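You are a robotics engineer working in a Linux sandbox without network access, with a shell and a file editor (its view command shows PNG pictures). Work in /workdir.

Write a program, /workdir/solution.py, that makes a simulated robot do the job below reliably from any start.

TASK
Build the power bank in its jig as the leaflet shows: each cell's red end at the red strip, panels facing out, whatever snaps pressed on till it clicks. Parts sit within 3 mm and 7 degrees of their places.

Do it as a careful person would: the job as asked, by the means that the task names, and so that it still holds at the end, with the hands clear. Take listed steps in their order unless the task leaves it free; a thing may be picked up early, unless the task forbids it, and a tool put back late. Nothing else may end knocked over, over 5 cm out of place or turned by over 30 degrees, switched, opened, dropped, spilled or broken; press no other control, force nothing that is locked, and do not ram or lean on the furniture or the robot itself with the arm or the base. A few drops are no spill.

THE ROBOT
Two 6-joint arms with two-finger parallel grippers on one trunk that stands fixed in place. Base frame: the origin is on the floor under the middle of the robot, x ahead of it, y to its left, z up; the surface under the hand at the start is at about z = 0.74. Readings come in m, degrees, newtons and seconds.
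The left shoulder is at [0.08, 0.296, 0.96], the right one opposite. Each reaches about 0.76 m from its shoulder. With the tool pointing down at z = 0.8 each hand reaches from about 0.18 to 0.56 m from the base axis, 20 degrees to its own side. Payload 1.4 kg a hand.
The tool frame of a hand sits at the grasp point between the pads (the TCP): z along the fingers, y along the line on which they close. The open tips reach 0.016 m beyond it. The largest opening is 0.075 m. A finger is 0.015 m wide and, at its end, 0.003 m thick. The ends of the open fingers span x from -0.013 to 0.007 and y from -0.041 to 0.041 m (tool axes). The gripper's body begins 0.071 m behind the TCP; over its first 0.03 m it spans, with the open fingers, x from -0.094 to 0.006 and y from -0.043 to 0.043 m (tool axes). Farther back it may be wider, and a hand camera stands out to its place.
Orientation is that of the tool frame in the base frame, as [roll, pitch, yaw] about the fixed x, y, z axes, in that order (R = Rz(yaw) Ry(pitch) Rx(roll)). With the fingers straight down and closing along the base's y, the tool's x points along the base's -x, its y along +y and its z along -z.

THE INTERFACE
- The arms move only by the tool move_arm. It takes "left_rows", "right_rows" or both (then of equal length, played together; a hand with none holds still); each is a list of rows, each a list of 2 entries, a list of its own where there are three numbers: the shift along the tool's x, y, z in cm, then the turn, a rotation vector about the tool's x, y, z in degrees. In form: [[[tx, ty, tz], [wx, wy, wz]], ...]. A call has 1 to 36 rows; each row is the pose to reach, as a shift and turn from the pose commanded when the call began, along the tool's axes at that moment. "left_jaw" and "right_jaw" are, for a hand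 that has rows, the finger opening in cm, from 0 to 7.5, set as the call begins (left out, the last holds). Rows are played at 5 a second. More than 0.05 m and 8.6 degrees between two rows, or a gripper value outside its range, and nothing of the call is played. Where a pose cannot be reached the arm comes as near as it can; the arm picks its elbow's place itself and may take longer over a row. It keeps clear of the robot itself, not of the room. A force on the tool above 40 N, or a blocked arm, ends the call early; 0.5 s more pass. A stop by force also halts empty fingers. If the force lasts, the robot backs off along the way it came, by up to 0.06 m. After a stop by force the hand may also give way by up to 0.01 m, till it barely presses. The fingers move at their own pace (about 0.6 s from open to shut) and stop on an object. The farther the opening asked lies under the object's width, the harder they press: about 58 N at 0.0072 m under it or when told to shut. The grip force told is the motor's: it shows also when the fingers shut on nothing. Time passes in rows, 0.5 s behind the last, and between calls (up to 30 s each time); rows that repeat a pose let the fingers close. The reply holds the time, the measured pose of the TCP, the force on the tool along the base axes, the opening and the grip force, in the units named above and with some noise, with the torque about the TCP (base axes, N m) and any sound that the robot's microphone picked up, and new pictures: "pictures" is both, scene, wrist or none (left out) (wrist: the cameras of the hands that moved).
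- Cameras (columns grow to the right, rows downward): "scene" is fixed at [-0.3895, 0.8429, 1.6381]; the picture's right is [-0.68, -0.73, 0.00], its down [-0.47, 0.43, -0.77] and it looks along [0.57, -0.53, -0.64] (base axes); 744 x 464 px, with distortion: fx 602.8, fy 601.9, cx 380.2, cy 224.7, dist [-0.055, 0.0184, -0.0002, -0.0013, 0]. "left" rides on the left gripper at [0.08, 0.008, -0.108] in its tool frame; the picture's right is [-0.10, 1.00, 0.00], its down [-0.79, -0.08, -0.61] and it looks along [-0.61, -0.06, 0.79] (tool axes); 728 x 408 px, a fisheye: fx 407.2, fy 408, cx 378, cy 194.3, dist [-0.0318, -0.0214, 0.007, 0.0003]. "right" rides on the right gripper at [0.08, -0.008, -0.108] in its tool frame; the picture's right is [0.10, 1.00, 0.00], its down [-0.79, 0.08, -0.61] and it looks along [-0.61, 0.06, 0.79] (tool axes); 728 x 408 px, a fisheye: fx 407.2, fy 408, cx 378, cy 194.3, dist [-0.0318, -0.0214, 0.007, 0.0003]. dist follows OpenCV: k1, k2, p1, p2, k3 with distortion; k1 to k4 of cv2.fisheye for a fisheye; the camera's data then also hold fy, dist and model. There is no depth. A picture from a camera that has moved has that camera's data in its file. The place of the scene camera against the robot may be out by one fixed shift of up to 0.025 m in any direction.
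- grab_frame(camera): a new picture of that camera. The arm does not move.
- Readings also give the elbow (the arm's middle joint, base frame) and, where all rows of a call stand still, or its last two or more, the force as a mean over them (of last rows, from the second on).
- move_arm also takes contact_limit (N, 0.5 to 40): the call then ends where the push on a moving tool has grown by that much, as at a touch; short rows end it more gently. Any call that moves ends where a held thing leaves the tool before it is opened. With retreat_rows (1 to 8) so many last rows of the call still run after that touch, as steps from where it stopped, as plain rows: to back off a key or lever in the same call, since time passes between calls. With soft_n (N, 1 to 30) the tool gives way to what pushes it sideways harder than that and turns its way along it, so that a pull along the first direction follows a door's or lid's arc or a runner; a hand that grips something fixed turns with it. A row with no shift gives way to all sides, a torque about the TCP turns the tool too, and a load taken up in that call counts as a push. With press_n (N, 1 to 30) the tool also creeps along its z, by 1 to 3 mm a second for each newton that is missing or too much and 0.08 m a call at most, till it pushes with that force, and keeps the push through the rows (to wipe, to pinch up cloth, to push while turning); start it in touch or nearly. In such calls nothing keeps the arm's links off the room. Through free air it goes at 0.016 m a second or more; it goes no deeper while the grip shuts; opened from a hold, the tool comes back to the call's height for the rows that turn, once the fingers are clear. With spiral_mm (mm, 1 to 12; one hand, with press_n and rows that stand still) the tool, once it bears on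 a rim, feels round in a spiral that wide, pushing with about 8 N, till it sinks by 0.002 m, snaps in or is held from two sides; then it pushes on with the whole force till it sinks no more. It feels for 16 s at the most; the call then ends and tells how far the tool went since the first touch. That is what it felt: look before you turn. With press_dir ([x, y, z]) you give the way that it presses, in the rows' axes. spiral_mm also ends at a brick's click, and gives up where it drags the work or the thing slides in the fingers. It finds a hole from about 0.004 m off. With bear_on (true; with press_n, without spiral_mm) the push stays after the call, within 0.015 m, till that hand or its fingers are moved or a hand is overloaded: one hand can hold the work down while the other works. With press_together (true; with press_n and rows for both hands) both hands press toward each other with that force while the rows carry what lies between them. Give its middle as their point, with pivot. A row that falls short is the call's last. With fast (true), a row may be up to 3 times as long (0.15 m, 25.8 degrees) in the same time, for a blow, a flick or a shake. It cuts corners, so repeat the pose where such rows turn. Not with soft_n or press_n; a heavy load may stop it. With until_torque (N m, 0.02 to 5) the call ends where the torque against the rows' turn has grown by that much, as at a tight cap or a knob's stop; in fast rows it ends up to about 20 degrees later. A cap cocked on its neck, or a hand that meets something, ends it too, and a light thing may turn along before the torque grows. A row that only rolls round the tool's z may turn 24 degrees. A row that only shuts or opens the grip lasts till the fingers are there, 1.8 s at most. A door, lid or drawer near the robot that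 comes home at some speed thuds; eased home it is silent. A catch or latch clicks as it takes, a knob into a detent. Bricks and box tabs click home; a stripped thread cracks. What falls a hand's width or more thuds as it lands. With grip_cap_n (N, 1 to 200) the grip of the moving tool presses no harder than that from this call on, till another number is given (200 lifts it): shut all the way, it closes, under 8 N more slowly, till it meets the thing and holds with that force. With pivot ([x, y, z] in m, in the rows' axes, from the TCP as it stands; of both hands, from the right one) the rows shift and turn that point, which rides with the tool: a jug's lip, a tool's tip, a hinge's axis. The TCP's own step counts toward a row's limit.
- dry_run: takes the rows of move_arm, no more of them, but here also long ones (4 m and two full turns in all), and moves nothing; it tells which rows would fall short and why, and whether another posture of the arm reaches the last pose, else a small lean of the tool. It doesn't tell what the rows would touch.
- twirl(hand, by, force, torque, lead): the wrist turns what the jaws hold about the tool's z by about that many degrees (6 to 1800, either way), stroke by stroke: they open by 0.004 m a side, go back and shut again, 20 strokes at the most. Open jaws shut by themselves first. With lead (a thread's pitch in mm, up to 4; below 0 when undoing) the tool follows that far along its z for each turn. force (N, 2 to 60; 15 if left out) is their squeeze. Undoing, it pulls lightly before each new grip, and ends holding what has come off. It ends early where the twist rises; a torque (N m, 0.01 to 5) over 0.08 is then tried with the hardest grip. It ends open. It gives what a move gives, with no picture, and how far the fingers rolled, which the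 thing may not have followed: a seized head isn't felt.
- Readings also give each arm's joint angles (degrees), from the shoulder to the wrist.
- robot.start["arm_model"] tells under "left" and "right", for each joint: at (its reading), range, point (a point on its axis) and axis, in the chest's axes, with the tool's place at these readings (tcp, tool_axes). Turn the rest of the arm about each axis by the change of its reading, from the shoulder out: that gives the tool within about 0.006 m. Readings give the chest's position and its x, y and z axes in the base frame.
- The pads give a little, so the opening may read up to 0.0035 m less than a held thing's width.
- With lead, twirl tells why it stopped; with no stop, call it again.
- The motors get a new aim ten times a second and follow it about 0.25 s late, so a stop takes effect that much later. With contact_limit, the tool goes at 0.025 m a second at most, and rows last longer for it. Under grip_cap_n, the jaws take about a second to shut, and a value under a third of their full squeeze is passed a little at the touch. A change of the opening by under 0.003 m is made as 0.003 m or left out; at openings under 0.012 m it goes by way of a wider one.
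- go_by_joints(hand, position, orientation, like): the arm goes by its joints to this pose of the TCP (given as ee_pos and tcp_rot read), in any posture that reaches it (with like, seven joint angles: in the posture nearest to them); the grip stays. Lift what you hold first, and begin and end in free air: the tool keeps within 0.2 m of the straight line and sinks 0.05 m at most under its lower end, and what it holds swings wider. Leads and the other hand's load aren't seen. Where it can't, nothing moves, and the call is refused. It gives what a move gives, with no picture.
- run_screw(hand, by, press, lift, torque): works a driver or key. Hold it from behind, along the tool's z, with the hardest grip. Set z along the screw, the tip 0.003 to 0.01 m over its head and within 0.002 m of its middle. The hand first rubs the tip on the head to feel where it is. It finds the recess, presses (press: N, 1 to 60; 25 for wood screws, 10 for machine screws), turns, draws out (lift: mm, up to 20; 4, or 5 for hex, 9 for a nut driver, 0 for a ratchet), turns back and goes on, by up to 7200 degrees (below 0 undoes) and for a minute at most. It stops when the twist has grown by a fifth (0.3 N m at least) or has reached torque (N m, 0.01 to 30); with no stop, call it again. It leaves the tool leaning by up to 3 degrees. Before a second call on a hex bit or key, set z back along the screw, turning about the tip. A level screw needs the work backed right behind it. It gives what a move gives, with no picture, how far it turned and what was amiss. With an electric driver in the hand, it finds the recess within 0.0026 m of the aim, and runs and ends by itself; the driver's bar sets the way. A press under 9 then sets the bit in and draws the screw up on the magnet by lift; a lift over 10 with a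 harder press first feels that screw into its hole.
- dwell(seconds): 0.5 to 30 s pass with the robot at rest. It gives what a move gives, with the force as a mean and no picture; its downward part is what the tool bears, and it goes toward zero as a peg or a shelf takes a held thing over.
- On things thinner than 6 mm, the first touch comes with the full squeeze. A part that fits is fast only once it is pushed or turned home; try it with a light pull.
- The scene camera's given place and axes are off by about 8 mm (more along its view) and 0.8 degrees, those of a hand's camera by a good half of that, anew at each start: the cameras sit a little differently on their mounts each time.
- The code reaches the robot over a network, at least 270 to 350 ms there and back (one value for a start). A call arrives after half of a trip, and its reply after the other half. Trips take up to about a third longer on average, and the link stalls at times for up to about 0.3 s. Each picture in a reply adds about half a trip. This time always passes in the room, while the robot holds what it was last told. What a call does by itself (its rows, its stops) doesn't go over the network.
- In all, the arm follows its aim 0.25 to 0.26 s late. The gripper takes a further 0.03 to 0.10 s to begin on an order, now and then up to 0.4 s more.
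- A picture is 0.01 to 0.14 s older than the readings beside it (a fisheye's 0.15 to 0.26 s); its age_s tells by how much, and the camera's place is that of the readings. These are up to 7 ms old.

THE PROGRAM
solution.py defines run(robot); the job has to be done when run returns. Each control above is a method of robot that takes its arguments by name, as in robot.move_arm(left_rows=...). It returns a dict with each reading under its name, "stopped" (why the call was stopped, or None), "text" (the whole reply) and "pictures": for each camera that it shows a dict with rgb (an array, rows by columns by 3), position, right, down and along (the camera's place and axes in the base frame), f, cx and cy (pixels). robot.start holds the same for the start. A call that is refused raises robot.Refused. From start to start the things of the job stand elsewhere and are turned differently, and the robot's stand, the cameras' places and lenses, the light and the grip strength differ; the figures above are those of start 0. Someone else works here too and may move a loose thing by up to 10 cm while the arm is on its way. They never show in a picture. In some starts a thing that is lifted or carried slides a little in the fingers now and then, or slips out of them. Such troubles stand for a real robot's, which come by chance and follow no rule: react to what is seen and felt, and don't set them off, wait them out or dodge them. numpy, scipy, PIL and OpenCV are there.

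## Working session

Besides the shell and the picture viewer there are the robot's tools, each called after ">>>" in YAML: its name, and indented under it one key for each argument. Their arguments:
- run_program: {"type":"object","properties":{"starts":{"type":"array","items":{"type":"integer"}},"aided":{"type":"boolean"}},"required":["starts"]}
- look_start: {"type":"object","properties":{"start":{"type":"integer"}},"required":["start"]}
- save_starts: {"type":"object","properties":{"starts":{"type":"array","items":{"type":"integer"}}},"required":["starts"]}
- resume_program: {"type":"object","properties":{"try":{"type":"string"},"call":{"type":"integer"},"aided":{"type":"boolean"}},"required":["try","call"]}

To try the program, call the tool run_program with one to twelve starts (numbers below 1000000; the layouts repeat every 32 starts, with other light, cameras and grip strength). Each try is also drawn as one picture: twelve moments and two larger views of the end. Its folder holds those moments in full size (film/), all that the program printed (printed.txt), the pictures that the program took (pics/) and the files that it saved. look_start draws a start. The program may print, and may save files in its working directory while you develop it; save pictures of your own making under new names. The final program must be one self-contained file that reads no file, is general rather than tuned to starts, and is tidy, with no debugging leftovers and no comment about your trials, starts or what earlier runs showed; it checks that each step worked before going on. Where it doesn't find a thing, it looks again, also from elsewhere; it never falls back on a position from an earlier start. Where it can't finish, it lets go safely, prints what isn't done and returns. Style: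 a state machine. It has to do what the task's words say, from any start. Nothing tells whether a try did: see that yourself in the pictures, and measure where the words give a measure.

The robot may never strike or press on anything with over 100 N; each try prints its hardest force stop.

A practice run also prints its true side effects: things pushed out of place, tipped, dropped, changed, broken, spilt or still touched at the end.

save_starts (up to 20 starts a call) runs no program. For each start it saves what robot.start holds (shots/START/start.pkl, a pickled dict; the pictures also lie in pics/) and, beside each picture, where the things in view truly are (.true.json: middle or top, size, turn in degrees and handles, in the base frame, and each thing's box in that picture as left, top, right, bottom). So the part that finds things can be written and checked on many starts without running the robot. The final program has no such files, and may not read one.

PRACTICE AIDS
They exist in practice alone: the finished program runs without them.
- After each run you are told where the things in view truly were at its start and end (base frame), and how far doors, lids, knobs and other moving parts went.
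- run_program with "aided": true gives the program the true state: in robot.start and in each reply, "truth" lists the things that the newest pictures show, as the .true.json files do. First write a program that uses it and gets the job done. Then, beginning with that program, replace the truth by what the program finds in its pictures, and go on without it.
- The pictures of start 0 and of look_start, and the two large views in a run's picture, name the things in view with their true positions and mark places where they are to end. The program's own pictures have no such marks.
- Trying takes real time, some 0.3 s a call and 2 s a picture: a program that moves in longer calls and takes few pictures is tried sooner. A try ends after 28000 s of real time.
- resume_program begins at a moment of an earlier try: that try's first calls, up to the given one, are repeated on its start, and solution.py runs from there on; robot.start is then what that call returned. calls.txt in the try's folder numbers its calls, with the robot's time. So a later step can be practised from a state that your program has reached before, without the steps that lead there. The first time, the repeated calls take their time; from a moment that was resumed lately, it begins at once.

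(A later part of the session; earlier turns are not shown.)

```bash
cd /workdir && cat src/i_scene.py src/k_rig.py
```

```text
CELL_TRAY_HOLDS = [("red strip", 0, 0, 17), ("black strip", 0, -46, 17)]
PART_TRAY_HOLDS = [("bar", 5, 75, 18.3), ("bar", 5, 123, 18.3), ("port panel", -65, 0, 20.3), ("circuit board", 0, 0, 20.7),
                   ("lamp panel", -115, 0, 20.3)]
FAIR, GOOD = 0.38, 0.45     # matches that do for a part where it is expected, and for a new find


class Scene:
    """What is known to be on the table."""

    def __init__(self, arms):
        self.survey = Survey(arms)
        self.housing, self.jig, self.leaflet = None, Body(jig_shape(), None), None
        self.trays, self.holders, self.parts, self.merged = [], [], [], []
        self.tray_kinds = [(cell_tray_shape(), CELL_TRAY_HOLDS), (part_tray_shape(), PART_TRAY_HOLDS)]

    def bodies(self, but=None):
        fixed = [self.housing, self.jig] if self.housing else []
        return [body for body in fixed + self.trays + self.parts if body is not but]

    def around(self, view, body):
        """The other bodies that may cover or back this one in a picture, with their poses in the camera."""
        reach, to_camera = norm(body.shape.bounds[1] - body.shape.bounds[0]) / 2 + 0.04, inv(view.camera)
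        return [(other.shape, to_camera @ other.pose) for other in self.bodies(body)
                if other.pose is not None and other.distance(body.place) < reach]

    def taken(self, view, also=()):
        """The pixels that known parts and the housing account for."""
        mask = np.zeros(view.hidden.shape, bool)
        for body in [self.housing, *self.parts, *also]:
            if body.seat is None:
                mask |= hull_mask(view, body.shape, inv(view.camera) @ body.pose, 2.5 * MM)
        return mask

    def gaps(self, points):
        """How high each point is over the table or a tray."""
        under = points * [1, 1, 0] + (TABLE_Z + 4 * MM) * Z
        return points[..., 2] - TABLE_Z - 8 * MM * sum(tray.distance(under) < -1.5 * MM for tray in self.trays)

    def loose(self, kind):
        return [part for part in self.parts if part.kind is kind and part.seat is None]

    def missing(self, kind):
        return len(kind.seats) - sum(part.kind is kind for part in self.parts + self.merged)

    def holder(self, part):
        """The pose of the tray's holder in which a part stands, if any."""
        for kind, tray, at in self.holders:
            offset = apply(inv(tray.pose @ at), part.place)
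            if kind is part.kind and norm(offset[:2]) < 14 * MM and part.pose[2, 2] > 0.93:
                return tray.pose @ at

    def sight(self, view, fixture, least=0.0):
        """Finds a fixed thing in a picture and learns from it; gives its pose if it shows well."""
        prior, cov = self.survey.prior(view, fixture)
        if prior[2, 3] < 0.05 or norm(prior[:3, 3]) > 0.58:
            return None
        fit = fit_shape(view, fixture.shape, prior, cov, view.up, self.around(view, fixture))
        if fit.count < 80 or fit.score < max(least, 0.2 + 22 / fit.count) or fit.cost > 40:
            return None
        self.survey.learn(view, fixture, fit)
        self.refresh()
        return view.camera @ fit.T

    def sight_fixtures(self, view):
        for fixture in self.survey.fixtures:
            near = fixture.distance(view.arm.pose_at(view.q)[:3, 3]) < 0.15
            if near and self.sight(view, fixture, 0.4) is None and fixture in self.trays:
                self.follow(view, fixture)

    def follow(self, view, tray):
        """Finds a tray again if it has been pushed."""
        prior = inv(view.camera) @ tray.pose
        fit = fit_shape(view, tray.shape, prior, spread([15, 15, 2], [0.6, 0.6, 4]), view.up, self.around(view, tray))
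        if fit.count > 250 and fit.score > 0.5 and norm((fit.T - prior)[:3, 3]) > 6 * MM:
            self.survey.forget(tray)
            self.survey.learn(view, tray, fit)
            self.refresh()

    def merge(self, part):
        """Makes a part that has snapped on one body with the housing; the lid covers all that is in it."""
        lid = part.kind.name == "lid"
        if part in self.parts and (lid or part.kind.guides.snap == "tapped"):
            shape = part.shape.joined(gloom_shape()) if part.kind.name == "cell" else part.shape
            self.housing.shape = closed_shape() if lid else self.housing.shape.joined(shape, part.seat[:3, 3])
            self.merged += [other for other in self.parts if other is part or lid and other.seat is not None]
            self.parts = [other for other in self.parts if other not in self.merged]

    def refresh(self):
        """Keeps all things where the survey now puts them."""
        self.jig.pose = self.housing.pose
        for part in self.parts + self.merged:
            if part.seat is not None:
                part.pose = self.housing.pose @ part.seat
            elif part.anchor:
                arm, q, held = part.anchor
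                part.pose = arm.pose_at(q) @ held
        for arm in self.survey.arms:
            if arm.holding:
                arm.holding.pose = arm.held

    def adopt(self, fixture, views, fits):
        """Takes a fixed thing into the survey, from fits (merit, view, fit) and then from the other pictures."""
        fits = sorted(fits, key=lambda entry: -entry[0])
        fixture.pose, used = fits[0][1].camera @ fits[0][2].T, []
        self.survey.add(fixture)
        for merit, view, fit in fits:
            if merit > 0.7 * fits[0][0] and view not in used and self.survey.surprise(view, fixture, fit) < 30:
                self.survey.learn(view, fixture, fit)
                self.refresh()
                used.append(view)
        for _ in range(2):
            for view in sorted(views, key=lambda view: off_centre(view, fixture.place)):
                if view not in used and self.sight(view, fixture, 0.47) is not None:
                    used.append(view)

    def find_housing(self, views):
        shape, fits = housing_shape(), []
        for view in views:
            nothing = np.zeros(view.hidden.shape, bool)
            for points in stains(view, "pale", nothing, TABLE_Z + 15 * MM, 0.003, 0.04):
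                placing = inv(view.camera) @ best_placing(view, shape, "pale", np.eye(4), TABLE_Z, points, nothing)
                for prior in placing, placing @ HALF_TURN:
                    cov = spread([9, 6, 5], [3, 3, 4]) + along_ray(prior, 25)
                    fit = fit_shape(view, shape, prior, cov, view.up, [(self.jig.shape, prior)])
                    fits.append((fit.merit * min(1, fit.count / 400), view, fit))
        if any(merit > 0.45 for merit, _, _ in fits):
            self.housing = Body(shape, None)
            self.adopt(self.housing, views, fits)

    def find_leaflet(self, views):
        """The leaflet's stand is the large pale thing behind the housing; all behind its foot is kept clear of."""
        frame, feet = self.housing.pose, []
        for view in views:
            pale = (hue_map(view) == HUES.index("pale")) & (view.hidden == 0) & ~self.taken(view)
            pale = cv2.morphologyEx(pale.astype(np.uint8), cv2.MORPH_OPEN, np.ones((3, 25), np.uint8))
            x, y, _ = apply(inv(frame), on_level(view, np.argwhere(pale)[:, ::-1], TABLE_Z)).T
            behind = np.sort(y[(abs(x) < 0.25) & (0.12 < y) & (y < 0.4)])
            if len(behind) > 500:
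                feet.append(behind[100])
        if feet:
            lean = shift(y=np.median(feet) - 10 * MM) @ turn(X, -10 * DEG)
            self.leaflet = Body(Shape([(-330, 330, 0, 300, -10, 300, WHITE)], step=50), frame @ lean)

    def find_tray(self, views, shape, holders):
        """Looks for a tray under the parts that stand in its holders: (kind, x, y) in millimetres."""
        fits = []
        for kind, x, y in holders:
            for part in self.loose(kind):
                view = min(views, key=lambda view: off_centre(view, part.place))
                for twin in kind.twins:
                    level = pose(rot(Z * heading(part.pose @ twin)), (*part.place[:2], TABLE_Z))
                    tray = Body(shape, level @ shift(-x * MM, -y * MM))
                    cov = carried(spread([3, 3, 5], 2), shift(x * MM, y * MM))
                    fit = fit_shape(view, shape, inv(view.camera) @ tray.pose, cov, view.up, self.around(view, tray), 1)
                    fits.append((fit.merit * min(1, fit.count / 200), view, fit))
        best = max(fits, key=lambda entry: entry[0], default=(0,))
        if best[0] > 0.3:
            self.trays.append(Body(shape, None))
            self.adopt(self.trays[-1], views, [best])
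            return self.trays[-1]

    def examine(self, view, part, mm=1.0):
        """Fits a loose part to a picture. Gives how well it matched, and how much the picture has to say."""
        prior, others = inv(view.camera) @ part.pose, self.around(view, part)
        if prior[2, 3] < 0.05 or norm(prior[:3, 3]) > 0.65:
            return 0.0, 0.0
        shown = likeness(view, part.shape, prior, others)[1]
        if shown < 0.35:
            return 0.0, 0.0
        fit = fit_shape(view, part.shape, prior, part.cov + view.arm_doubt(prior, mm, 0.3 * mm), view.up, others)
        match = np.sqrt(max(fit.merit, 0) * likeness(view, part.shape, fit.T, others)[0])
        match *= part.kind.likelihood(view.camera @ fit.T) + 0.5 * hollowness(view, part.shape, fit.T)
        if match > FAIR:
            part.pose = view.camera @ fit.T
            part.cov = 4 * fit.cov + spread(0.4, 0.6) + along_ray(fit.T, 15 * norm(fit.T[:3, 3]))
            part.pin(view.arm, view.q)
        return match, shown * min(1, 0.25 / norm(prior[:3, 3])) ** 2

    def reexamine(self, view, part):
        """Whether a picture shows the part about where it was, lying in any way; brings its pose up to date."""
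        rivals = [Body(part.shape, part.pose, part.kind, part.cov + spread(6, 8))]
        match = self.examine(view, part, 2)[0]
        if match < 0.75 and not (self.holder(part) is not None and match > GOOD):
            self.parts.remove(part)
            taken = self.taken(view)
            rivals += [Body(part.shape, shift(*part.place) @ guise, part.kind, spread(3, 10)) for guise in part.kind.guises]
            rivals = [(rival, self.examine(view, rival)[0]) for rival in rivals]
            rivals += [self.candidate(view, part.kind, hue, points, taken) for hue, points in self.patches(view, part.kind, taken)
                       if np.abs(points - part.place).max(1).min() < 15 * MM]
            rival, rival_match = max(rivals, key=lambda entry: entry[1])
            if rival_match > max(match + 0.06, GOOD) and rival.distance(part.place) < 25 * MM:
                part.pose, part.cov, part.anchor, match = rival.pose, rival.cov, rival.anchor, rival_match
                self.ground(part)
                self.examine(view, part)
            self.parts.append(part)
        if match > FAIR:
            self.orient([view], part)
            self.ground(part)
            self.parts = [other for other in self.parts if other is part or other.seat is not None or other.distance(part.place) > 0]
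        return match > FAIR

    def rise(self, part):
        """How much higher than its pose a part likeliest lies; None where it clearly rests on another thing."""
        lifts, lean = np.arange(-15, 30) * MM, part.pose[:3, :3] @ part.cov[:3, :3] @ part.pose[2, :3]
        points = apply(part.pose, part.shape.points[::2]) + np.outer(lifts, lean / lean[2])[:, None]
        gaps = self.gaps(points).min(1)
        best = np.argmin((gaps / (1.2 * MM)).clip(None, 3) ** 2 + lifts ** 2 / lean[2])
        return lifts[best] - gaps[best] if gaps[best] < 3.6 * MM else None

    def ground(self, part):
        """Lays a part on its holder, the tray or the table."""
        holder, up = self.holder(part), part.pose[2, :3]
        flat = max((rest[2, :3] for rest in part.kind.rests), key=lambda axis: axis @ up)
        if holder is not None or angle_between(flat, up) < part.kind.levels:
            part.constrain(np.c_[np.zeros((3, 3)), skew(up)], flat - up, 0.2 * DEG)
        rise = self.rise(part) if holder is None else holder[2, 3] - part.place[2]
        if rise is not None:
            part.constrain(np.r_[part.pose[2, :3], np.zeros(3)][None], [rise], 1.0 * MM)
        if holder is not None and len(part.kind.twins) == 1 and part.pose[:3, 0] @ holder[:3, 0] < 0:
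            part.pose, part.cov = part.pose @ HALF_TURN, carried(part.cov, HALF_TURN)
        part.pin(*part.anchor[:2])

    def patches(self, view, kind, taken):
        """The patches of colour that may belong to a part of that kind."""
        return [(hue, points) for hue in kind.hues
                for points in stains(view, hue, taken, TABLE_Z + 12 * MM, kind.area, 60 * kind.area)]

    def candidate(self, view, kind, hue, points, taken):
        """The pose of a part of that kind that best explains a patch of colour."""
        best, best_match = None, 0.0
        for rest in kind.rests:
            height = TABLE_Z + 6 * MM + kind.half_height(rest)
            part = Body(kind.shape, best_placing(view, kind.shape, hue, rest, height, points, taken), kind)
            part.cov = carried(spread(2, 5 if kind.axle is None else [12, 12, 4]), inv(rest)) + along_ray(inv(view.camera) @ part.pose, 9)
            match = self.examine(view, part)[0]
            if match > best_match:
                best, best_match = part, match
        return best, best_match

    def orient(self, views, part):
        """Turns a part into another pose of the same outline, if the pictures show its marks that way."""
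        seen = [(view, inv(view.camera) @ part.pose) for view in views]
        votes = [sum(contest(view, part.shape, T, T @ flip) for view, T in seen) for flip in part.kind.flips]
        if min(votes, default=0) < -0.25:
            flip = part.kind.flips[np.argmin([vote - part.kind.likelihood(part.pose @ flip)
                                              for vote, flip in zip(votes, part.kind.flips)])]
            part.pose, part.cov = part.pose @ flip, carried(part.cov, inv(flip))
            part.pin(*part.anchor[:2])

    def confirm(self, views, part):
        """Fits a part to the pictures that should show it best; gives how well they bear it out."""
        nearest = sorted(views, key=lambda view: -off_centre(view, part.place))[-4:]
        looks = np.array([self.examine(view, part, 2.5) for view in nearest[-1:] + nearest])[1:]
        self.orient([view for view, (match, _) in zip(nearest, looks) if match > GOOD], part)
        return looks[:, 0] @ looks[:, 1] / (looks[:, 1].sum() + 0.02)

    def find(self, views, kind, guesses=()):
        """Adds the parts of a kind that are not known yet, as far as the pictures show them."""
        found = [Body(kind.shape, T, kind, spread(2, 1.5)) for T in guesses]
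        merits, tried = [self.confirm(views, part) for part in found], set()
        for view in views * 2:
            if sum(merit > 0.55 for merit in merits) >= self.missing(kind) + (not guesses):
                break
            taken = self.taken(view, [part for part, merit in zip(found, merits) if merit > GOOD])
            for hue, points in self.patches(view, kind, taken):
                mark = (view, tuple(points.mean(0).round(2)))
                if mark in tried or self.leaflet and self.leaflet.distance(np.median(points, 0)) < 0:
                    continue
                tried.add(mark)
                part, match = self.candidate(view, kind, hue, points, taken)
                if match > GOOD:
                    found.append(part)
                    merits.append(self.confirm(views, part))
        for merit, part in sorted(zip(merits, found), key=lambda entry: -entry[0]):
            apart = all(other.distance(part.place) > 0 for other in self.parts)
            if merit > GOOD and apart and self.missing(kind):
                self.parts.append(part)

    def take_stock(self, views, kinds):
        """Finds the parts that are still missing, and the trays that some of them come in."""
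        for name in "lid", "bar", "cell", "red strip", "black strip", "port panel":
            if self.missing(kinds[name]):
                self.find(views, kinds[name])
        for shape, holders in self.tray_kinds[:]:
            tray = self.find_tray(views, shape, [(kinds[name], x, y) for name, x, y, _ in holders])
            if tray:
                self.tray_kinds.remove((shape, holders))
                for name, *place in holders:
                    self.holders.append((kinds[name], tray, shift(*np.array(place) * MM)))
                    if self.missing(kinds[name]):
                        self.find(views, kinds[name], [tray.pose @ self.holders[-1][2]])
        for kind in kinds.values():
            if self.missing(kind):
                self.find(views, kind)
        for part in self.parts:
            if part.seat is None:
                self.ground(part)


def off_centre(view, point):
    """Smaller for the pictures that show a point nearer and more in their middle."""
    seen = apply(inv(view.camera), point)
    return norm(seen) * (1 + angle_between(seen, np.array([0, -0.15, 1]))) + (not view.shows(view.project(seen), 30))


# ---------------------------------------------------------------- moving the arms

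PRESSES = (20, 27, 33)      # newtons, one after the other till the click


class Halted(Exception):
    """A move ended early."""


def between(A, B, count):
    """Poses along the straight way from A to B, ending with B."""
    turning = rotvec(A[:3, :3].T @ B[:3, :3])
    return [pose(A[:3, :3] @ rot(turning * s), A[:3, 3] + s * (B[:3, 3] - A[:3, 3])) for s in np.arange(1, count + 1) / count]


def strides(A, B, step):
    """How many rows the way from A to B takes."""
    twist = to_twist(inv(A) @ B)
    return int(max(norm(twist[:3]) / step, norm(twist[3:]) / (7 * DEG))) + 1


class Rig:
    """The robot's controls, in terms of paths of joint angles. It counts the snaps heard, less those that popped open."""

    def __init__(self, robot):
        self.robot, self.arms = robot, [Arm(hand, robot.start) for hand in SIDE]
        self.snaps = self.pops = 0

    def call(self, control, **arguments):
        try:
            reply = getattr(self.robot, control)(**arguments)
        except self.robot.Refused as reason:
            raise Halted(reason) from None
        for arm in self.arms:
            arm.read(reply)
        heard = str(reply.get("heard"))
        self.snaps += heard.count("click") + heard.count("snap") - heard.count("pop")
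        self.pops += heard.count("pop")
        return reply

    def jump(self, arm, q):
        """Goes by the joints; afterwards the commanded pose is known exactly."""
        T = arm.base @ chain(q)[0]
        angles = Rotation.from_matrix(T[:3, :3]).as_euler("xyz", degrees=True)
        self.call("go_by_joints", hand=arm.hand, position=T[:3, 3].tolist(), orientation=angles.tolist(),
                  like=(np.insert(q, 2, 0) / DEG).tolist())
        arm.aim, arm.adrift = q, False

    def play(self, arm, path, jaw=None, pictures="none"):
        """Moves through the joint angles of a path."""
        steps = [arm.aim]
        for q in map(within_limits, path):
            count = max(strides(chain(steps[-1])[0], chain(q)[0], 0.04), int(np.abs(q - steps[-1]).max() / (10 * DEG)) + 1)
            steps += list(np.linspace(steps[-1], q, count + 1)[1:])
        options = {} if jaw is None else {arm.hand + "_jaw": 100 * min(max(jaw, 0.0), WIDE)}
        for first in range(1, len(steps), 36):
            origin, part = inv(chain(arm.aim)[0]), steps[first:first + 36]
            twists = [to_twist(origin @ chain(q)[0]) for q in part]
            options[arm.hand + "_rows"] = [[(t[:3] * 100).tolist(), (t[3:] / DEG).tolist()] for t in twists]
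            reply = self.call("move_arm", pictures=pictures, **options)
            options, arm.aim = {}, part[-1]
            if reply["stopped"] or any("out of reach" in key for key in reply):
                arm.aim, arm.adrift = arm.q, True
                raise Halted(reply["stopped"] or "a pose is out of reach")
        return reply

    def look(self, arm):
        """The hand's picture, once the arm has come to rest."""
        for _ in range(3):
            before = arm.pose
            reply = self.play(arm, [arm.aim], pictures="wrist")
            if norm((arm.pose - before)[:3, 3]) < 1.5 * MM:
                break
        return View(arm, reply["pictures"][arm.hand]).mask_fingers()

    def grip(self, arm, jaw):
        self.play(arm, [arm.aim], jaw)

    def relax(self, arm):
        """Takes all strain out of the arm, so that it stays where it is when it lets go."""
        self.play(arm, [arm.q])

    def line(self, arm, T, step=0.02):
        """The path straight from the commanded pose to T."""
        start = arm.pose_at(arm.aim)
        return [arm.joints_for(A) for A in between(start, T, strides(start, T, step))]

    def raised(self, arm, q, floor):
        """Joint angles at which the hand and what it holds are clear of the floor and of the robot."""
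        T = arm.pose_at(q)
        points = hand_points(T, max(arm.opening, arm.jaw))
        lowest = points[:, 2].min()
        if arm.holding:
            lowest = min(lowest, apply(T @ inv(arm.grasp), arm.holding.shape.corners)[:, 2].min())
        lift = max(floor - lowest, 0) * Z + off_shoulder(arm, T)
        lift += off_plate(points + lift)
        return within_limits(arm.joints_for(shift(*lift) @ T)) if lift.any() else q

    def route(self, arm, T, floor):
        """The path that rises clear of the floor, crosses over by the joints and comes down to T."""
        end = arm.joints_for(T)
        up, over = self.raised(arm, arm.aim, floor), self.raised(arm, end, floor)
        across = np.linspace(up, over, strides(chain(up)[0], chain(over)[0], 0.03) + 1)[1:]
        down = between(arm.pose_at(over), T, strides(arm.pose_at(over), T, 0.015))
        return (self.line(arm, arm.pose_at(up)) + [self.raised(arm, q, floor) for q in across] +
                [arm.joints_for(A) for A in down])

    def settle(self, arm, T, point, across, upright, tries, step=3 * MM):
        """Goes straight to T, then makes up for friction till a point of the tool is within the given distances."""
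        path = self.line(arm, shift(*arm.bias) @ T, step)
        for _ in range(tries):
            self.play(arm, path)
            miss = apply(T, point) - apply(arm.pose, point)
            arm.bias = (arm.bias + 0.8 * miss).clip(-8 * MM, 8 * MM)
            if (np.abs(miss) < [across, across, upright]).all():
                break
            path = [arm.joints_for(shift(*arm.bias) @ T)]
        return miss

    def hop(self, arm, T, top, bottom):
        """Lifts the command to a height over T, moves it across, and lowers it gently to another height."""
        start, T = arm.pose_at(arm.aim), shift(*arm.bias[:2]) @ T
        lift = T[2, 3] + top - start[2, 3]
        poses = [shift(z=lift * s) @ start for s in (0.6, 1, 1)] if lift > 5 * MM else []
        poses += [shift(z=z) @ T for z in np.linspace(top, bottom, int((top - bottom) / (3 * MM)) + 2)]
        self.play(arm, [arm.joints_for(A) for A in poses])

    def rub(self, arm, T, point, load, push):
        """Bears with a load on a point of the tool and pushes it along to where T puts it; then the push ends."""
        q, point = arm.joints_for(T), apply(T, point)
        rest = q + arm.torques(q, -load * Z, point) / STIFFNESS
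        far = rest + (arm.torques(q, push, point) + FRICTION * np.tanh((q - arm.q) / (0.3 * DEG))) / STIFFNESS
        self.play(arm, [*np.linspace(arm.aim, far, 4)[1:], far, far, rest] if push.any() else [rest, rest])

    def press(self, arm, point, snaps):
        """Presses down with a point of the tool, harder each time, till there are more snaps than that."""
        rest, point = arm.q, apply(arm.pose, point)
        with suppress(Halted):
            for force in PRESSES:
                if self.snaps <= snaps:
                    strain = arm.torques(rest, -force * Z, point) / STIFFNESS
                    self.play(arm, [rest + s * strain for s in (0.25, 0.45, 0.6, 0.75, 0.88, 1, 1, 1, 0.7, 0.4, 0.2, 0.1)])
```

```bash
cd /workdir && cat src/b_vision.py; cat off.py; cat tt.py
```

```text
# ---------------------------------------------------------------- pictures and model fitting

OPPONENT = np.array([[0.33, 0.45, 0.22], [0.9, -0.9, 0.0], [0.35, 0.35, -0.7]], np.float32)
BACKDROP = np.array([175, 115, 70.0])


class Picture:
    """One fisheye picture of a hand's camera."""

    def __init__(self, data):
        self.rgb = np.ascontiguousarray(data["rgb"])
        self.focal = np.array([data["f"], data["fy"]])
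        self.centre = np.array([data["cx"], data["cy"]])
        self.dist = data["dist"]
        self.height, self.width = self.rgb.shape[:2]
        self.tones = self.rgb.astype(np.float32) @ OPPONENT.T
        self.hidden = np.zeros((self.height, self.width), np.uint8)

    def bend(self, angle):
        a2, k = angle * angle, self.dist
        return 1 + a2 * (k[0] + a2 * (k[1] + a2 * (k[2] + a2 * k[3])))

    def project(self, points):
        side = np.maximum(np.hypot(points[..., 0], points[..., 1]), 1e-12)
        angle = np.arctan2(side, points[..., 2])
        scale = angle * self.bend(np.minimum(angle, 1.3)) / side
        return points[..., :2] * scale[..., None] * self.focal + self.centre

    def rays(self, pixels):
        xy = (pixels - self.centre) / self.focal
        radius = np.maximum(np.hypot(xy[..., 0], xy[..., 1]), 1e-12)
        angle = radius
        for _ in range(6):
            angle = radius / self.bend(np.minimum(angle, 1.3))
        return np.concatenate([xy * (np.sin(angle) / radius)[..., None], np.cos(angle)[..., None]], -1)

    def shows(self, pixels, border=4):
        u, v = np.round(pixels[..., 0]).astype(int), np.round(pixels[..., 1]).astype(int)
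        inside = (u >= border) & (u < self.width - border) & (v >= border) & (v < self.height - border)
        return inside & (self.hidden[v.clip(0, self.height - 1), u.clip(0, self.width - 1)] == 0)

    def sample(self, image, pixels):
        pixels = pixels.astype(np.float32)
        return cv2.remap(image, pixels[..., 0], pixels[..., 1], cv2.INTER_LINEAR, borderMode=cv2.BORDER_REPLICATE)


class Shape:
    """A rigid thing made of coloured boxes (x0, x1, y0, y1, z0, z1, colour) and
    cylinders (axis, centre, radius, half length, colour), in millimetres."""

    def __init__(self, boxes=(), cylinders=(), step=2.0):
        self.recipe = list(boxes), list(cylinders)
        limits = np.array([b[:6] for b in boxes], float).reshape(-1, 3, 2) * MM
        self.low, self.high = limits.min(2), limits.max(2)
        self.colours = np.array([b[6] for b in boxes], float).reshape(-1, 3)
        self.cylinders = [(a, np.array(c) * MM, r * MM, h * MM, np.array(col, float)) for a, c, r, h, col in cylinders]
        self.step = step * MM
        points, tangents = [], []
        for low, high in zip(self.low, self.high):
            for a in range(3):
                along = self.stations(low[a], high[a])
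                b, c = (a + 1) % 3, (a + 2) % 3
                for vb in {low[b], high[b]} if high[b] - low[b] > 0.1 * MM else {high[b]}:
                    for vc in {low[c], high[c]} if high[c] - low[c] > 0.1 * MM else {high[c]}:
                        p = np.zeros((len(along), 3))
                        p[:, a], p[:, b], p[:, c] = along, vb, vc
                        points.append(p)
                        tangents.append(np.tile(np.eye(3)[a], (len(along), 1)))
        for a, centre, radius, half, _ in self.cylinders:
            u, v, w = np.roll(np.eye(3), -a - 1, 0)
            phi = np.linspace(0, 2 * np.pi, max(12, int(2 * np.pi * radius / self.step)), endpoint=False)[:, None]
            for end in (-half, half) if half > 0.1 * MM else (half,):
                points.append(centre + end * w + radius * (np.cos(phi) * u + np.sin(phi) * v))
                tangents.append(np.cos(phi) * v - np.sin(phi) * u)
        self.points, self.tangents = np.vstack(points), np.vstack(tangents)
        self.bounds = np.array([self.points.min(0), self.points.max(0)])
        self.corners = np.array(np.meshgrid(*self.bounds.T)).reshape(3, -1).T

    def joined(self, other, place=0 * X):
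        """This shape together with another one at that place."""
        offset, (boxes, cylinders) = place / MM, other.recipe
        return Shape(self.recipe[0] + [(*box[:6] + np.repeat(offset, 2), box[6]) for box in boxes],
                     self.recipe[1] + [(a, centre + offset, *rest) for a, centre, *rest in cylinders])

    def stations(self, start, end):
        if end - start < 1.8 * MM:
            return np.zeros(0)
        count = max(1, int(round((end - start) / self.step)))
        return start + (np.arange(count) + 0.5) * (end - start) / count

    def edges(self, eye):
        """Points and tangents of all edges, with the outlines of the cylinders as seen from the eye."""
        points, tangents = [self.points], [self.tangents]
        for a, centre, radius, half, _ in self.cylinders:
            w = np.eye(3)[a]
            out = (eye - centre) * (1 - w)
            along = self.stations(-half, half)[:, None]
            if norm(out) > radius:
                c = radius / norm(out)
                for side in (-1, 1):
                    rim = c * unit(out) + side * np.sqrt(1 - c * c) * np.cross(w, unit(out))
                    points.append(centre + radius * rim + along * w)
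                    tangents.append(np.tile(w, (len(along), 1)))
        return np.vstack(points), np.vstack(tangents)

    def distance(self, points):
        """A lower bound on each point's distance from the shape; negative inside it."""
        gap = np.full(points.shape[:-1], np.inf)
        for low, high in zip(self.low, self.high):
            gap = np.minimum(gap, np.maximum(low - points, points - high).max(-1))
        for a, centre, radius, half, _ in self.cylinders:
            offset = points - centre
            gap = np.minimum(gap, np.maximum(np.linalg.norm(np.delete(offset, a, -1), axis=-1) - radius,
                                             np.abs(offset[..., a]) - half))
        return gap

    def cast(self, eye, rays):
        """Distance, colour and surface normal where each ray first meets the shape."""
        count = len(rays)
        depth, colour, normal = np.full(count, np.inf), np.zeros((count, 3)), np.zeros((count, 3))
        slope = 1 / np.where(np.abs(rays) < 1e-9, 1e-9, rays)
        t0, t1 = (self.bounds[0] - MM - eye) * slope, (self.bounds[1] + MM - eye) * slope
        near = np.flatnonzero(np.minimum(t0, t1).max(1) <= np.maximum(t0, t1).min(1))
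        if len(self.low) and len(near):
            s = slope[near].astype(np.float32)
            lo, hi = (self.low - eye).astype(np.float32), (self.high - eye).astype(np.float32)
            enter, leave = np.float32(0), np.float32(np.inf)
            for a in range(3):
                t0, t1 = s[:, a, None] * lo[:, a], s[:, a, None] * hi[:, a]
                enter, leave = np.maximum(enter, np.minimum(t0, t1)), np.minimum(leave, np.maximum(t0, t1))
            enter[(enter > leave) | (enter <= 0)] = np.inf
            box = enter.argmin(1)
            depth[near], colour[near] = enter[np.arange(len(near)), box], self.colours[box]
            face = np.minimum(s * lo[box], s * hi[box]).argmax(1)
            normal[near, face] = -np.sign(rays[near, face])
        for a, centre, radius, half, paint in self.cylinders if len(near) else ():
            w = np.eye(3)[a]
            o, d = (eye - centre) * (1 - w), rays[near] * (1 - w)
            qa, qb = np.maximum((d * d).sum(1), 1e-12), d @ o
            disc = qb * qb - qa * (o @ o - radius * radius)
            root = np.sqrt(np.maximum(disc, 0))
            side_in, side_out = (-qb - root) / qa, (-qb + root) / qa
            t0, t1 = (centre[a] - half - eye[a]) * slope[near, a], (centre[a] + half - eye[a]) * slope[near, a]
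            t = np.maximum(side_in, np.minimum(t0, t1))
            hit = (disc > 0) & (t <= np.minimum(side_out, np.maximum(t0, t1))) & (t > 0) & (t < depth[near])
            facing = np.where((t > side_in)[:, None], -np.sign(slope[near, a, None]) * w, (o + t[:, None] * d) / radius)
            depth[near[hit]], colour[near[hit]], normal[near[hit]] = t[hit], paint, facing[hit]
        return depth, colour, normal


def render(bodies, rays, up):
    """Distance, expected colour and body number along rays; bodies are (shape, pose in the camera)."""
    depth, colour, owner = np.full(len(rays), np.inf), np.tile(BACKDROP, (len(rays), 1)), np.full(len(rays), -1)
    for number, (shape, T) in enumerate(bodies):
        t, paint, normal = shape.cast(inv(T)[:3, 3], rays @ T[:3, :3])
        hit = t < depth
        light = 0.6 + 0.4 * np.maximum(normal[hit] @ (up @ T[:3, :3]), -0.3)
        depth[hit], colour[hit], owner[hit] = t[hit], paint[hit] * light[:, None], number
    return depth, colour, owner


class Edges:
    """Model edges in a picture: where they should be, and how they move with the model's pose."""

    def __init__(self, picture, T, points, tangents):
        seen = apply(T, points)
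        self.points, self.seen, self.pixels = points, seen, picture.project(seen)
        step = 1e-5
        grad = np.stack([picture.project(seen + step * T[:3, a]) - self.pixels for a in range(3)], -1) / step
        self.along = unit(np.einsum("nij,nj->ni", grad, tangents))
        self.across = self.along[:, ::-1] * [-1, 1]
        gain = np.einsum("ni,nij->nj", self.across, grad)
        self.jacobian = np.hstack([gain, np.cross(points, gain)])
        self.contrast = np.zeros((len(points), 3))

    def keep(self, chosen):
        for name, value in vars(self).items():
            setattr(self, name, value[chosen])
        return self

    def search(self, picture, reach):
        """Offsets (pixels) and merits of the three best colour steps across each edge."""
        offsets = np.arange(-reach - 2, reach + 2.1, 0.5)
        line = self.pixels[:, None] + offsets[:, None] * self.across[:, None]
        profile = sum(picture.sample(picture.tones, line + s * self.along[:, None]) for s in (-1.4, 0, 1.4)) / 3
        slope = (profile[:, 3:-1] - profile[:, 1:-3]) / 2 + (profile[:, 4:] - profile[:, :-4]) / 4
        response = np.einsum("nkc,nc->nk", slope, unit(self.contrast))
        before, here, after = response[:, :-2], response[:, 1:-1], response[:, 2:]
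        agreement = here / np.maximum(np.linalg.norm(slope[:, 1:-1], axis=2), 1e-6)
        faint = 2.0 + 0.07 * np.linalg.norm(self.contrast, axis=1)[:, None]
        merit = here * here / (here * here + faint * faint) * agreement * agreement
        merit *= (here > before) & (here >= after) & (here > 1.5) & picture.shows(line[:, 3:-3], 2)
        best = np.argsort(-merit, 1)[:, :3]
        fine = 0.25 * (after - before) / np.maximum(2 * here - before - after, 1e-6)
        return np.take_along_axis(offsets[3:-3] + fine.clip(-0.5, 0.5), best, 1), np.take_along_axis(merit, best, 1)


def visible_edges(picture, shape, T, up, others=(), limit=900):
    """The edges of a shape at the pose T (in the camera) that the picture should show."""
    points, tangents = shape.edges(inv(T)[:3, 3])
    seen = apply(T, points)
    chosen = picture.shows(picture.project(seen)) & (np.abs((unit(seen) * (tangents @ T[:3, :3].T)).sum(1)) < 0.95)
    points, tangents, seen = points[chosen], tangents[chosen], seen[chosen]
    bodies = [(shape, T)] + list(others)
    clear = render(bodies, unit(seen), up)[0] > np.linalg.norm(seen, axis=1) - 0.4 * MM
    edges = Edges(picture, T, points[clear], tangents[clear])
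    sides = [render(bodies, picture.rays(edges.pixels + s * edges.across), up) for s in (-1.6, -0.3, 0.3, 1.6)]
    edges.contrast = (sides[2][1] - sides[1][1]) @ OPPONENT.T
    wide = (sides[3][1] - sides[0][1]) @ OPPONENT.T
    strength = np.linalg.norm(edges.contrast, axis=1)
    lone = np.linalg.norm(wide - edges.contrast, axis=1) < 0.6 * strength
    own = (sides[1][2] == 0) | (sides[2][2] == 0)
    good = np.flatnonzero((strength > 14) & lone & own)
    return edges.keep(good[np.linspace(0, len(good) - 1, min(limit, len(good))).astype(int)])


def align(jacobian, offsets, merits, information, pull, start, widths):
    """The small motion that best lays the edges on the steps found, held by a Gaussian prior."""
    motion = start
    for width in widths:
        miss = offsets - (jacobian @ motion)[:, None]
        likeness = merits * np.exp(-0.5 * (miss / width) ** 2)
        share = likeness / (likeness.sum(1, keepdims=True) + 0.08)
        noise = max(1.0, 1.5 * width) ** 2
        hessian = information + (jacobian.T * (share.sum(1) / noise)) @ jacobian
        motion = np.linalg.solve(hessian, information @ pull + jacobian.T @ (share * offsets).sum(1) / noise)
    miss = offsets - (jacobian @ motion)[:, None]
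    match = (merits * np.exp(-0.5 * (miss / 0.9) ** 2)).max(1)
    return motion, hessian, match


class Fit:
    """A fitted pose in the camera, its covariance in its own frame, and how well the picture bears it out."""

    def __init__(self, T, cov, score=0.0, count=0, cost=0.0):
        self.T, self.cov, self.score, self.count, self.cost = T, cov, score, count, cost

    @property
    def merit(self):
        return self.score * self.count / (self.count + 12) - 0.004 * self.cost


def fit_edges(picture, edges_at, prior, cov, rivals=3):
    """Finds the pose near the prior at which the edges given by edges_at(pose) match the picture."""
    information = np.linalg.inv(cov)
    edges = edges_at(prior)
    if len(edges.points) < 8:
        return Fit(prior, cov)
    blur = np.sqrt(np.einsum("ni,ij,nj->n", edges.jacobian, cov, edges.jacobian))
    reach = int(np.clip(3 * np.percentile(blur, 80) + 3, 5, 45))
    offsets, merits = edges.search(picture, reach)
    few = np.linspace(0, len(offsets) - 1, min(len(offsets), 200)).astype(int)
    width = max(1.5, reach / 10)
    grid = np.arange(-reach - 1, reach + 2)
    table = (merits[few, :, None] * np.exp(-0.5 * ((offsets[few, :, None] - grid) / width) ** 2)).max(1)
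    draws = np.random.default_rng(0).normal(size=(3000, 6)) * np.linspace(0, 1.5, 3000)[:, None] ** 0.3
    motions = draws @ np.linalg.cholesky(cov).T
    moved = motions @ edges.jacobian[few].T
    votes = table[np.arange(len(few)), np.round(moved + reach + 1).astype(int).clip(0, len(grid) - 1)].mean(1)
    votes -= 0.002 * (draws * draws).sum(1)
    trials = []
    for _ in range(8):
        top = votes.argmax()
        motion, _, match = align(edges.jacobian[few], offsets[few], merits[few], information, np.zeros(6),
                                 motions[top], (1.5 * width, width, width, 1.3, 1.0))
        trials.append((match.mean() - 0.002 * motion @ information @ motion, motion))
        votes[np.abs(moved - moved[top]).mean(1) < 1.2 * width] = -np.inf
    fits, tried = [], []
    trials.sort(key=lambda trial: -trial[0])
    for vote, motion in trials:
        fresh = all(np.abs(edges.jacobian @ (motion - other)).mean() > 1.2 for other in tried)
        if fresh and len(tried) < rivals and vote > trials[0][0] - 0.12:
            tried.append(motion)
            fits.append(refine_edges(picture, edges_at, prior, cov, prior @ from_twist(motion)))
    return max(fits, key=lambda f: f.merit)


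def refine_edges(picture, edges_at, prior, cov, T):
    information = np.linalg.inv(cov)
    fit = Fit(prior, cov)
    for reach, widths in ((6, (2.5, 1.8, 1.3, 1.0)), (4, (1.3, 1.0, 0.8, 0.8)), (4, (1.0, 0.8, 0.8))):
        edges = edges_at(T)
        if len(edges.points) < 8:
            return Fit(prior, cov)
        offsets, merits = edges.search(picture, reach)
        motion, hessian, match = align(edges.jacobian, offsets, merits, information, to_twist(inv(T) @ prior),
                                       np.zeros(6), widths)
        T = T @ from_twist(motion)
        away = to_twist(inv(prior) @ T)
        weight = np.minimum(np.linalg.norm(edges.contrast, axis=1), 70)
        fit = Fit(T, np.linalg.inv(hessian), match @ weight / weight.sum(), len(match), away @ information @ away)
        if reach == 4 and np.abs(edges.jacobian @ motion).mean() < 0.25:
            break
    return fit


def fit_shape(picture, shape, prior, cov, up, others=(), rivals=3):
    """Fits a shape to a picture; the other bodies, given as they lie about the prior, move along with it."""
    def edges_at(T):
        return visible_edges(picture, shape, T, up, [(other, T @ inv(prior) @ at) for other, at in others])

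    return fit_edges(picture, edges_at, prior, cov, rivals)


def support(picture, shape, T, up, others):
    """How well a picture bears out a shape at just that pose."""
    edges = visible_edges(picture, shape, T, up, others)
    if not len(edges.points):
        return 0.0
    offsets, merits = edges.search(picture, 4)
    return (merits * np.exp(-0.5 * (offsets / 1.2) ** 2)).max(1).sum() / (len(offsets) + 20)


def along_ray(T, mm):
    """Covariance of a pose T in the camera that is in doubt only in its distance."""
    ray = np.r_[unit(T[:3, 3]) @ T[:3, :3], np.zeros(3)]
    return np.outer(ray, ray) * (mm * MM) ** 2
# offline access to a run's states and pictures
import sys,glob,pickle,json,os,time
from show import picfiles
_src=''.join(open(f).read() for f in sorted(glob.glob('/workdir/src/*.py')))
open('/tmp/_all.py','w').write(_src); exec(compile(_src,'/tmp/_all.py','exec'),globals())
_t=open('/workdir/tail.py').read(); exec(_t[:_t.index('#TRACE')],globals())
from dev import overlay
from functools import lru_cache
@lru_cache(8)
def log(run): 
    L=pickle.load(open(f'/workdir/runs/{run}/log.pkl','rb'))
    try: off=int(open(f'/workdir/runs/{run}/off.txt').read())
    except Exception: off=0
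    return {n+1+off:l for n,l in enumerate(L)},picfiles(run)[0]
def state(run,call,name=''):
    F=[f for f in sorted(glob.glob(f'/workdir/runs/{run}/st/*{name}.pkl'),key=lambda f:(os.path.basename(f)[:4],os.path.getmtime(f))) if int(os.path.basename(f)[:4])<=call]
    return _load(F[-1])
def view_of(job,run,call):
    L,P=log(run); r=L[call][2]; (h,p),=r['pictures'].items()
    for a in job.rig.arms: a.read(r)
    arm=[a for a in job.rig.arms if a.hand==h][0]
    _Dev.truth=r.get('truth') or []
    return View(arm,{**p,'rgb':cv2.imread(P[call])[...,::-1]}).mask_fingers()
def draw(view,items,s=3,crop=True,gain=1.3,pad=25):
    return overlay(view,[visible_edges(view,sh,T,view.up,ot).pixels for sh,T,ot in items],s,crop,gain,pad=pad)
def save(ims,path='/workdir/v/a.png',cols=3):
    H=max(i.shape[0] for i in ims); rows=[np.hstack([np.pad(i,((0,H-i.shape[0]),(0,4),(0,0))) for i in ims[k:k+cols]]) for k in range(0,len(ims),cols)]
    W=max(r.shape[1] for r in rows); cv2.imwrite(path,np.vstack([np.pad(r,((0,4),(0,W-r.shape[1]),(0,0))) for r in rows]))
_load=_load; V=_v; U=_U; true=_true; Dev=_Dev
import sys,re,glob
_p=print
def print(x): _p(re.sub(r'~{2,}',lambda m:f'~{len(m[0])}~',x))
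V='-v' in sys.argv; last=None
for pat in sys.argv[1:]:
  for d in sorted(glob.glob('/workdir/runs/'+pat+('' if 'start' in pat else '*'))):
    print('== '+d.split('/')[-1]); o=''
    for l in open(d+'/trace.txt'):
        w=l.split(); n=w[0]; k=w[1]
        if k=='rub': last=w
        if k=='hop': last=None
        if k in('fit','settle','reexamine','PLAN','grip','gauge','landed'): continue
        if k=='inspect': o+=f'{n}{w[2][:7]} {w[3][0]} {w[4]} {"D " if w[5]!="final" else ""}{w[6]} {w[7]}: '
        elif k=='hop': o+=f'{w[5]},{w[6]},{w[10]}/{w[11]} ' if w[10]!=w[11] else f'{w[5]},{w[6]},{w[7]} '
        elif k=='rub': o+=f'~{w[7]},{w[8]},{w[9]} ' if V else '~'
        elif k=='rubbed': o+=f'{last[7]},{last[8]},{last[12]}/{last[13]} ' if last and not V else ''; o+='IN ' if w[2]=='True' else 'OUT '; last=None
        elif k=='TRUE': o+='<'+' '.join(w[6:])+'> '
        elif k=='measure': o+='' if w[2]=='True' else 'm? '
        elif k=='press': o+=('SNAP ' if w[2]=='True' else f'nosnap({w[3][0]},{w[4]}) ')
        elif k=='in_seat': o+=f'see{w[2]}[{" ".join(w[5:8])}] '
        elif k=='END':
            if w[2]=='tap': o+=f'{w[3]}{"" if w[4]=="done" else "?"} '
            else: print(o+w[4]+' '+w[5]); o=''
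        elif k=='!!' and l.strip().endswith('heard: snap'): o+='s '
        elif l.split(None,1)[1].startswith('** insert -> bring'): o+='| '
        else: print(o+re.sub(r'\(est.*','',' '.join(w))[:150]); o=''
    if o: print(o)
```

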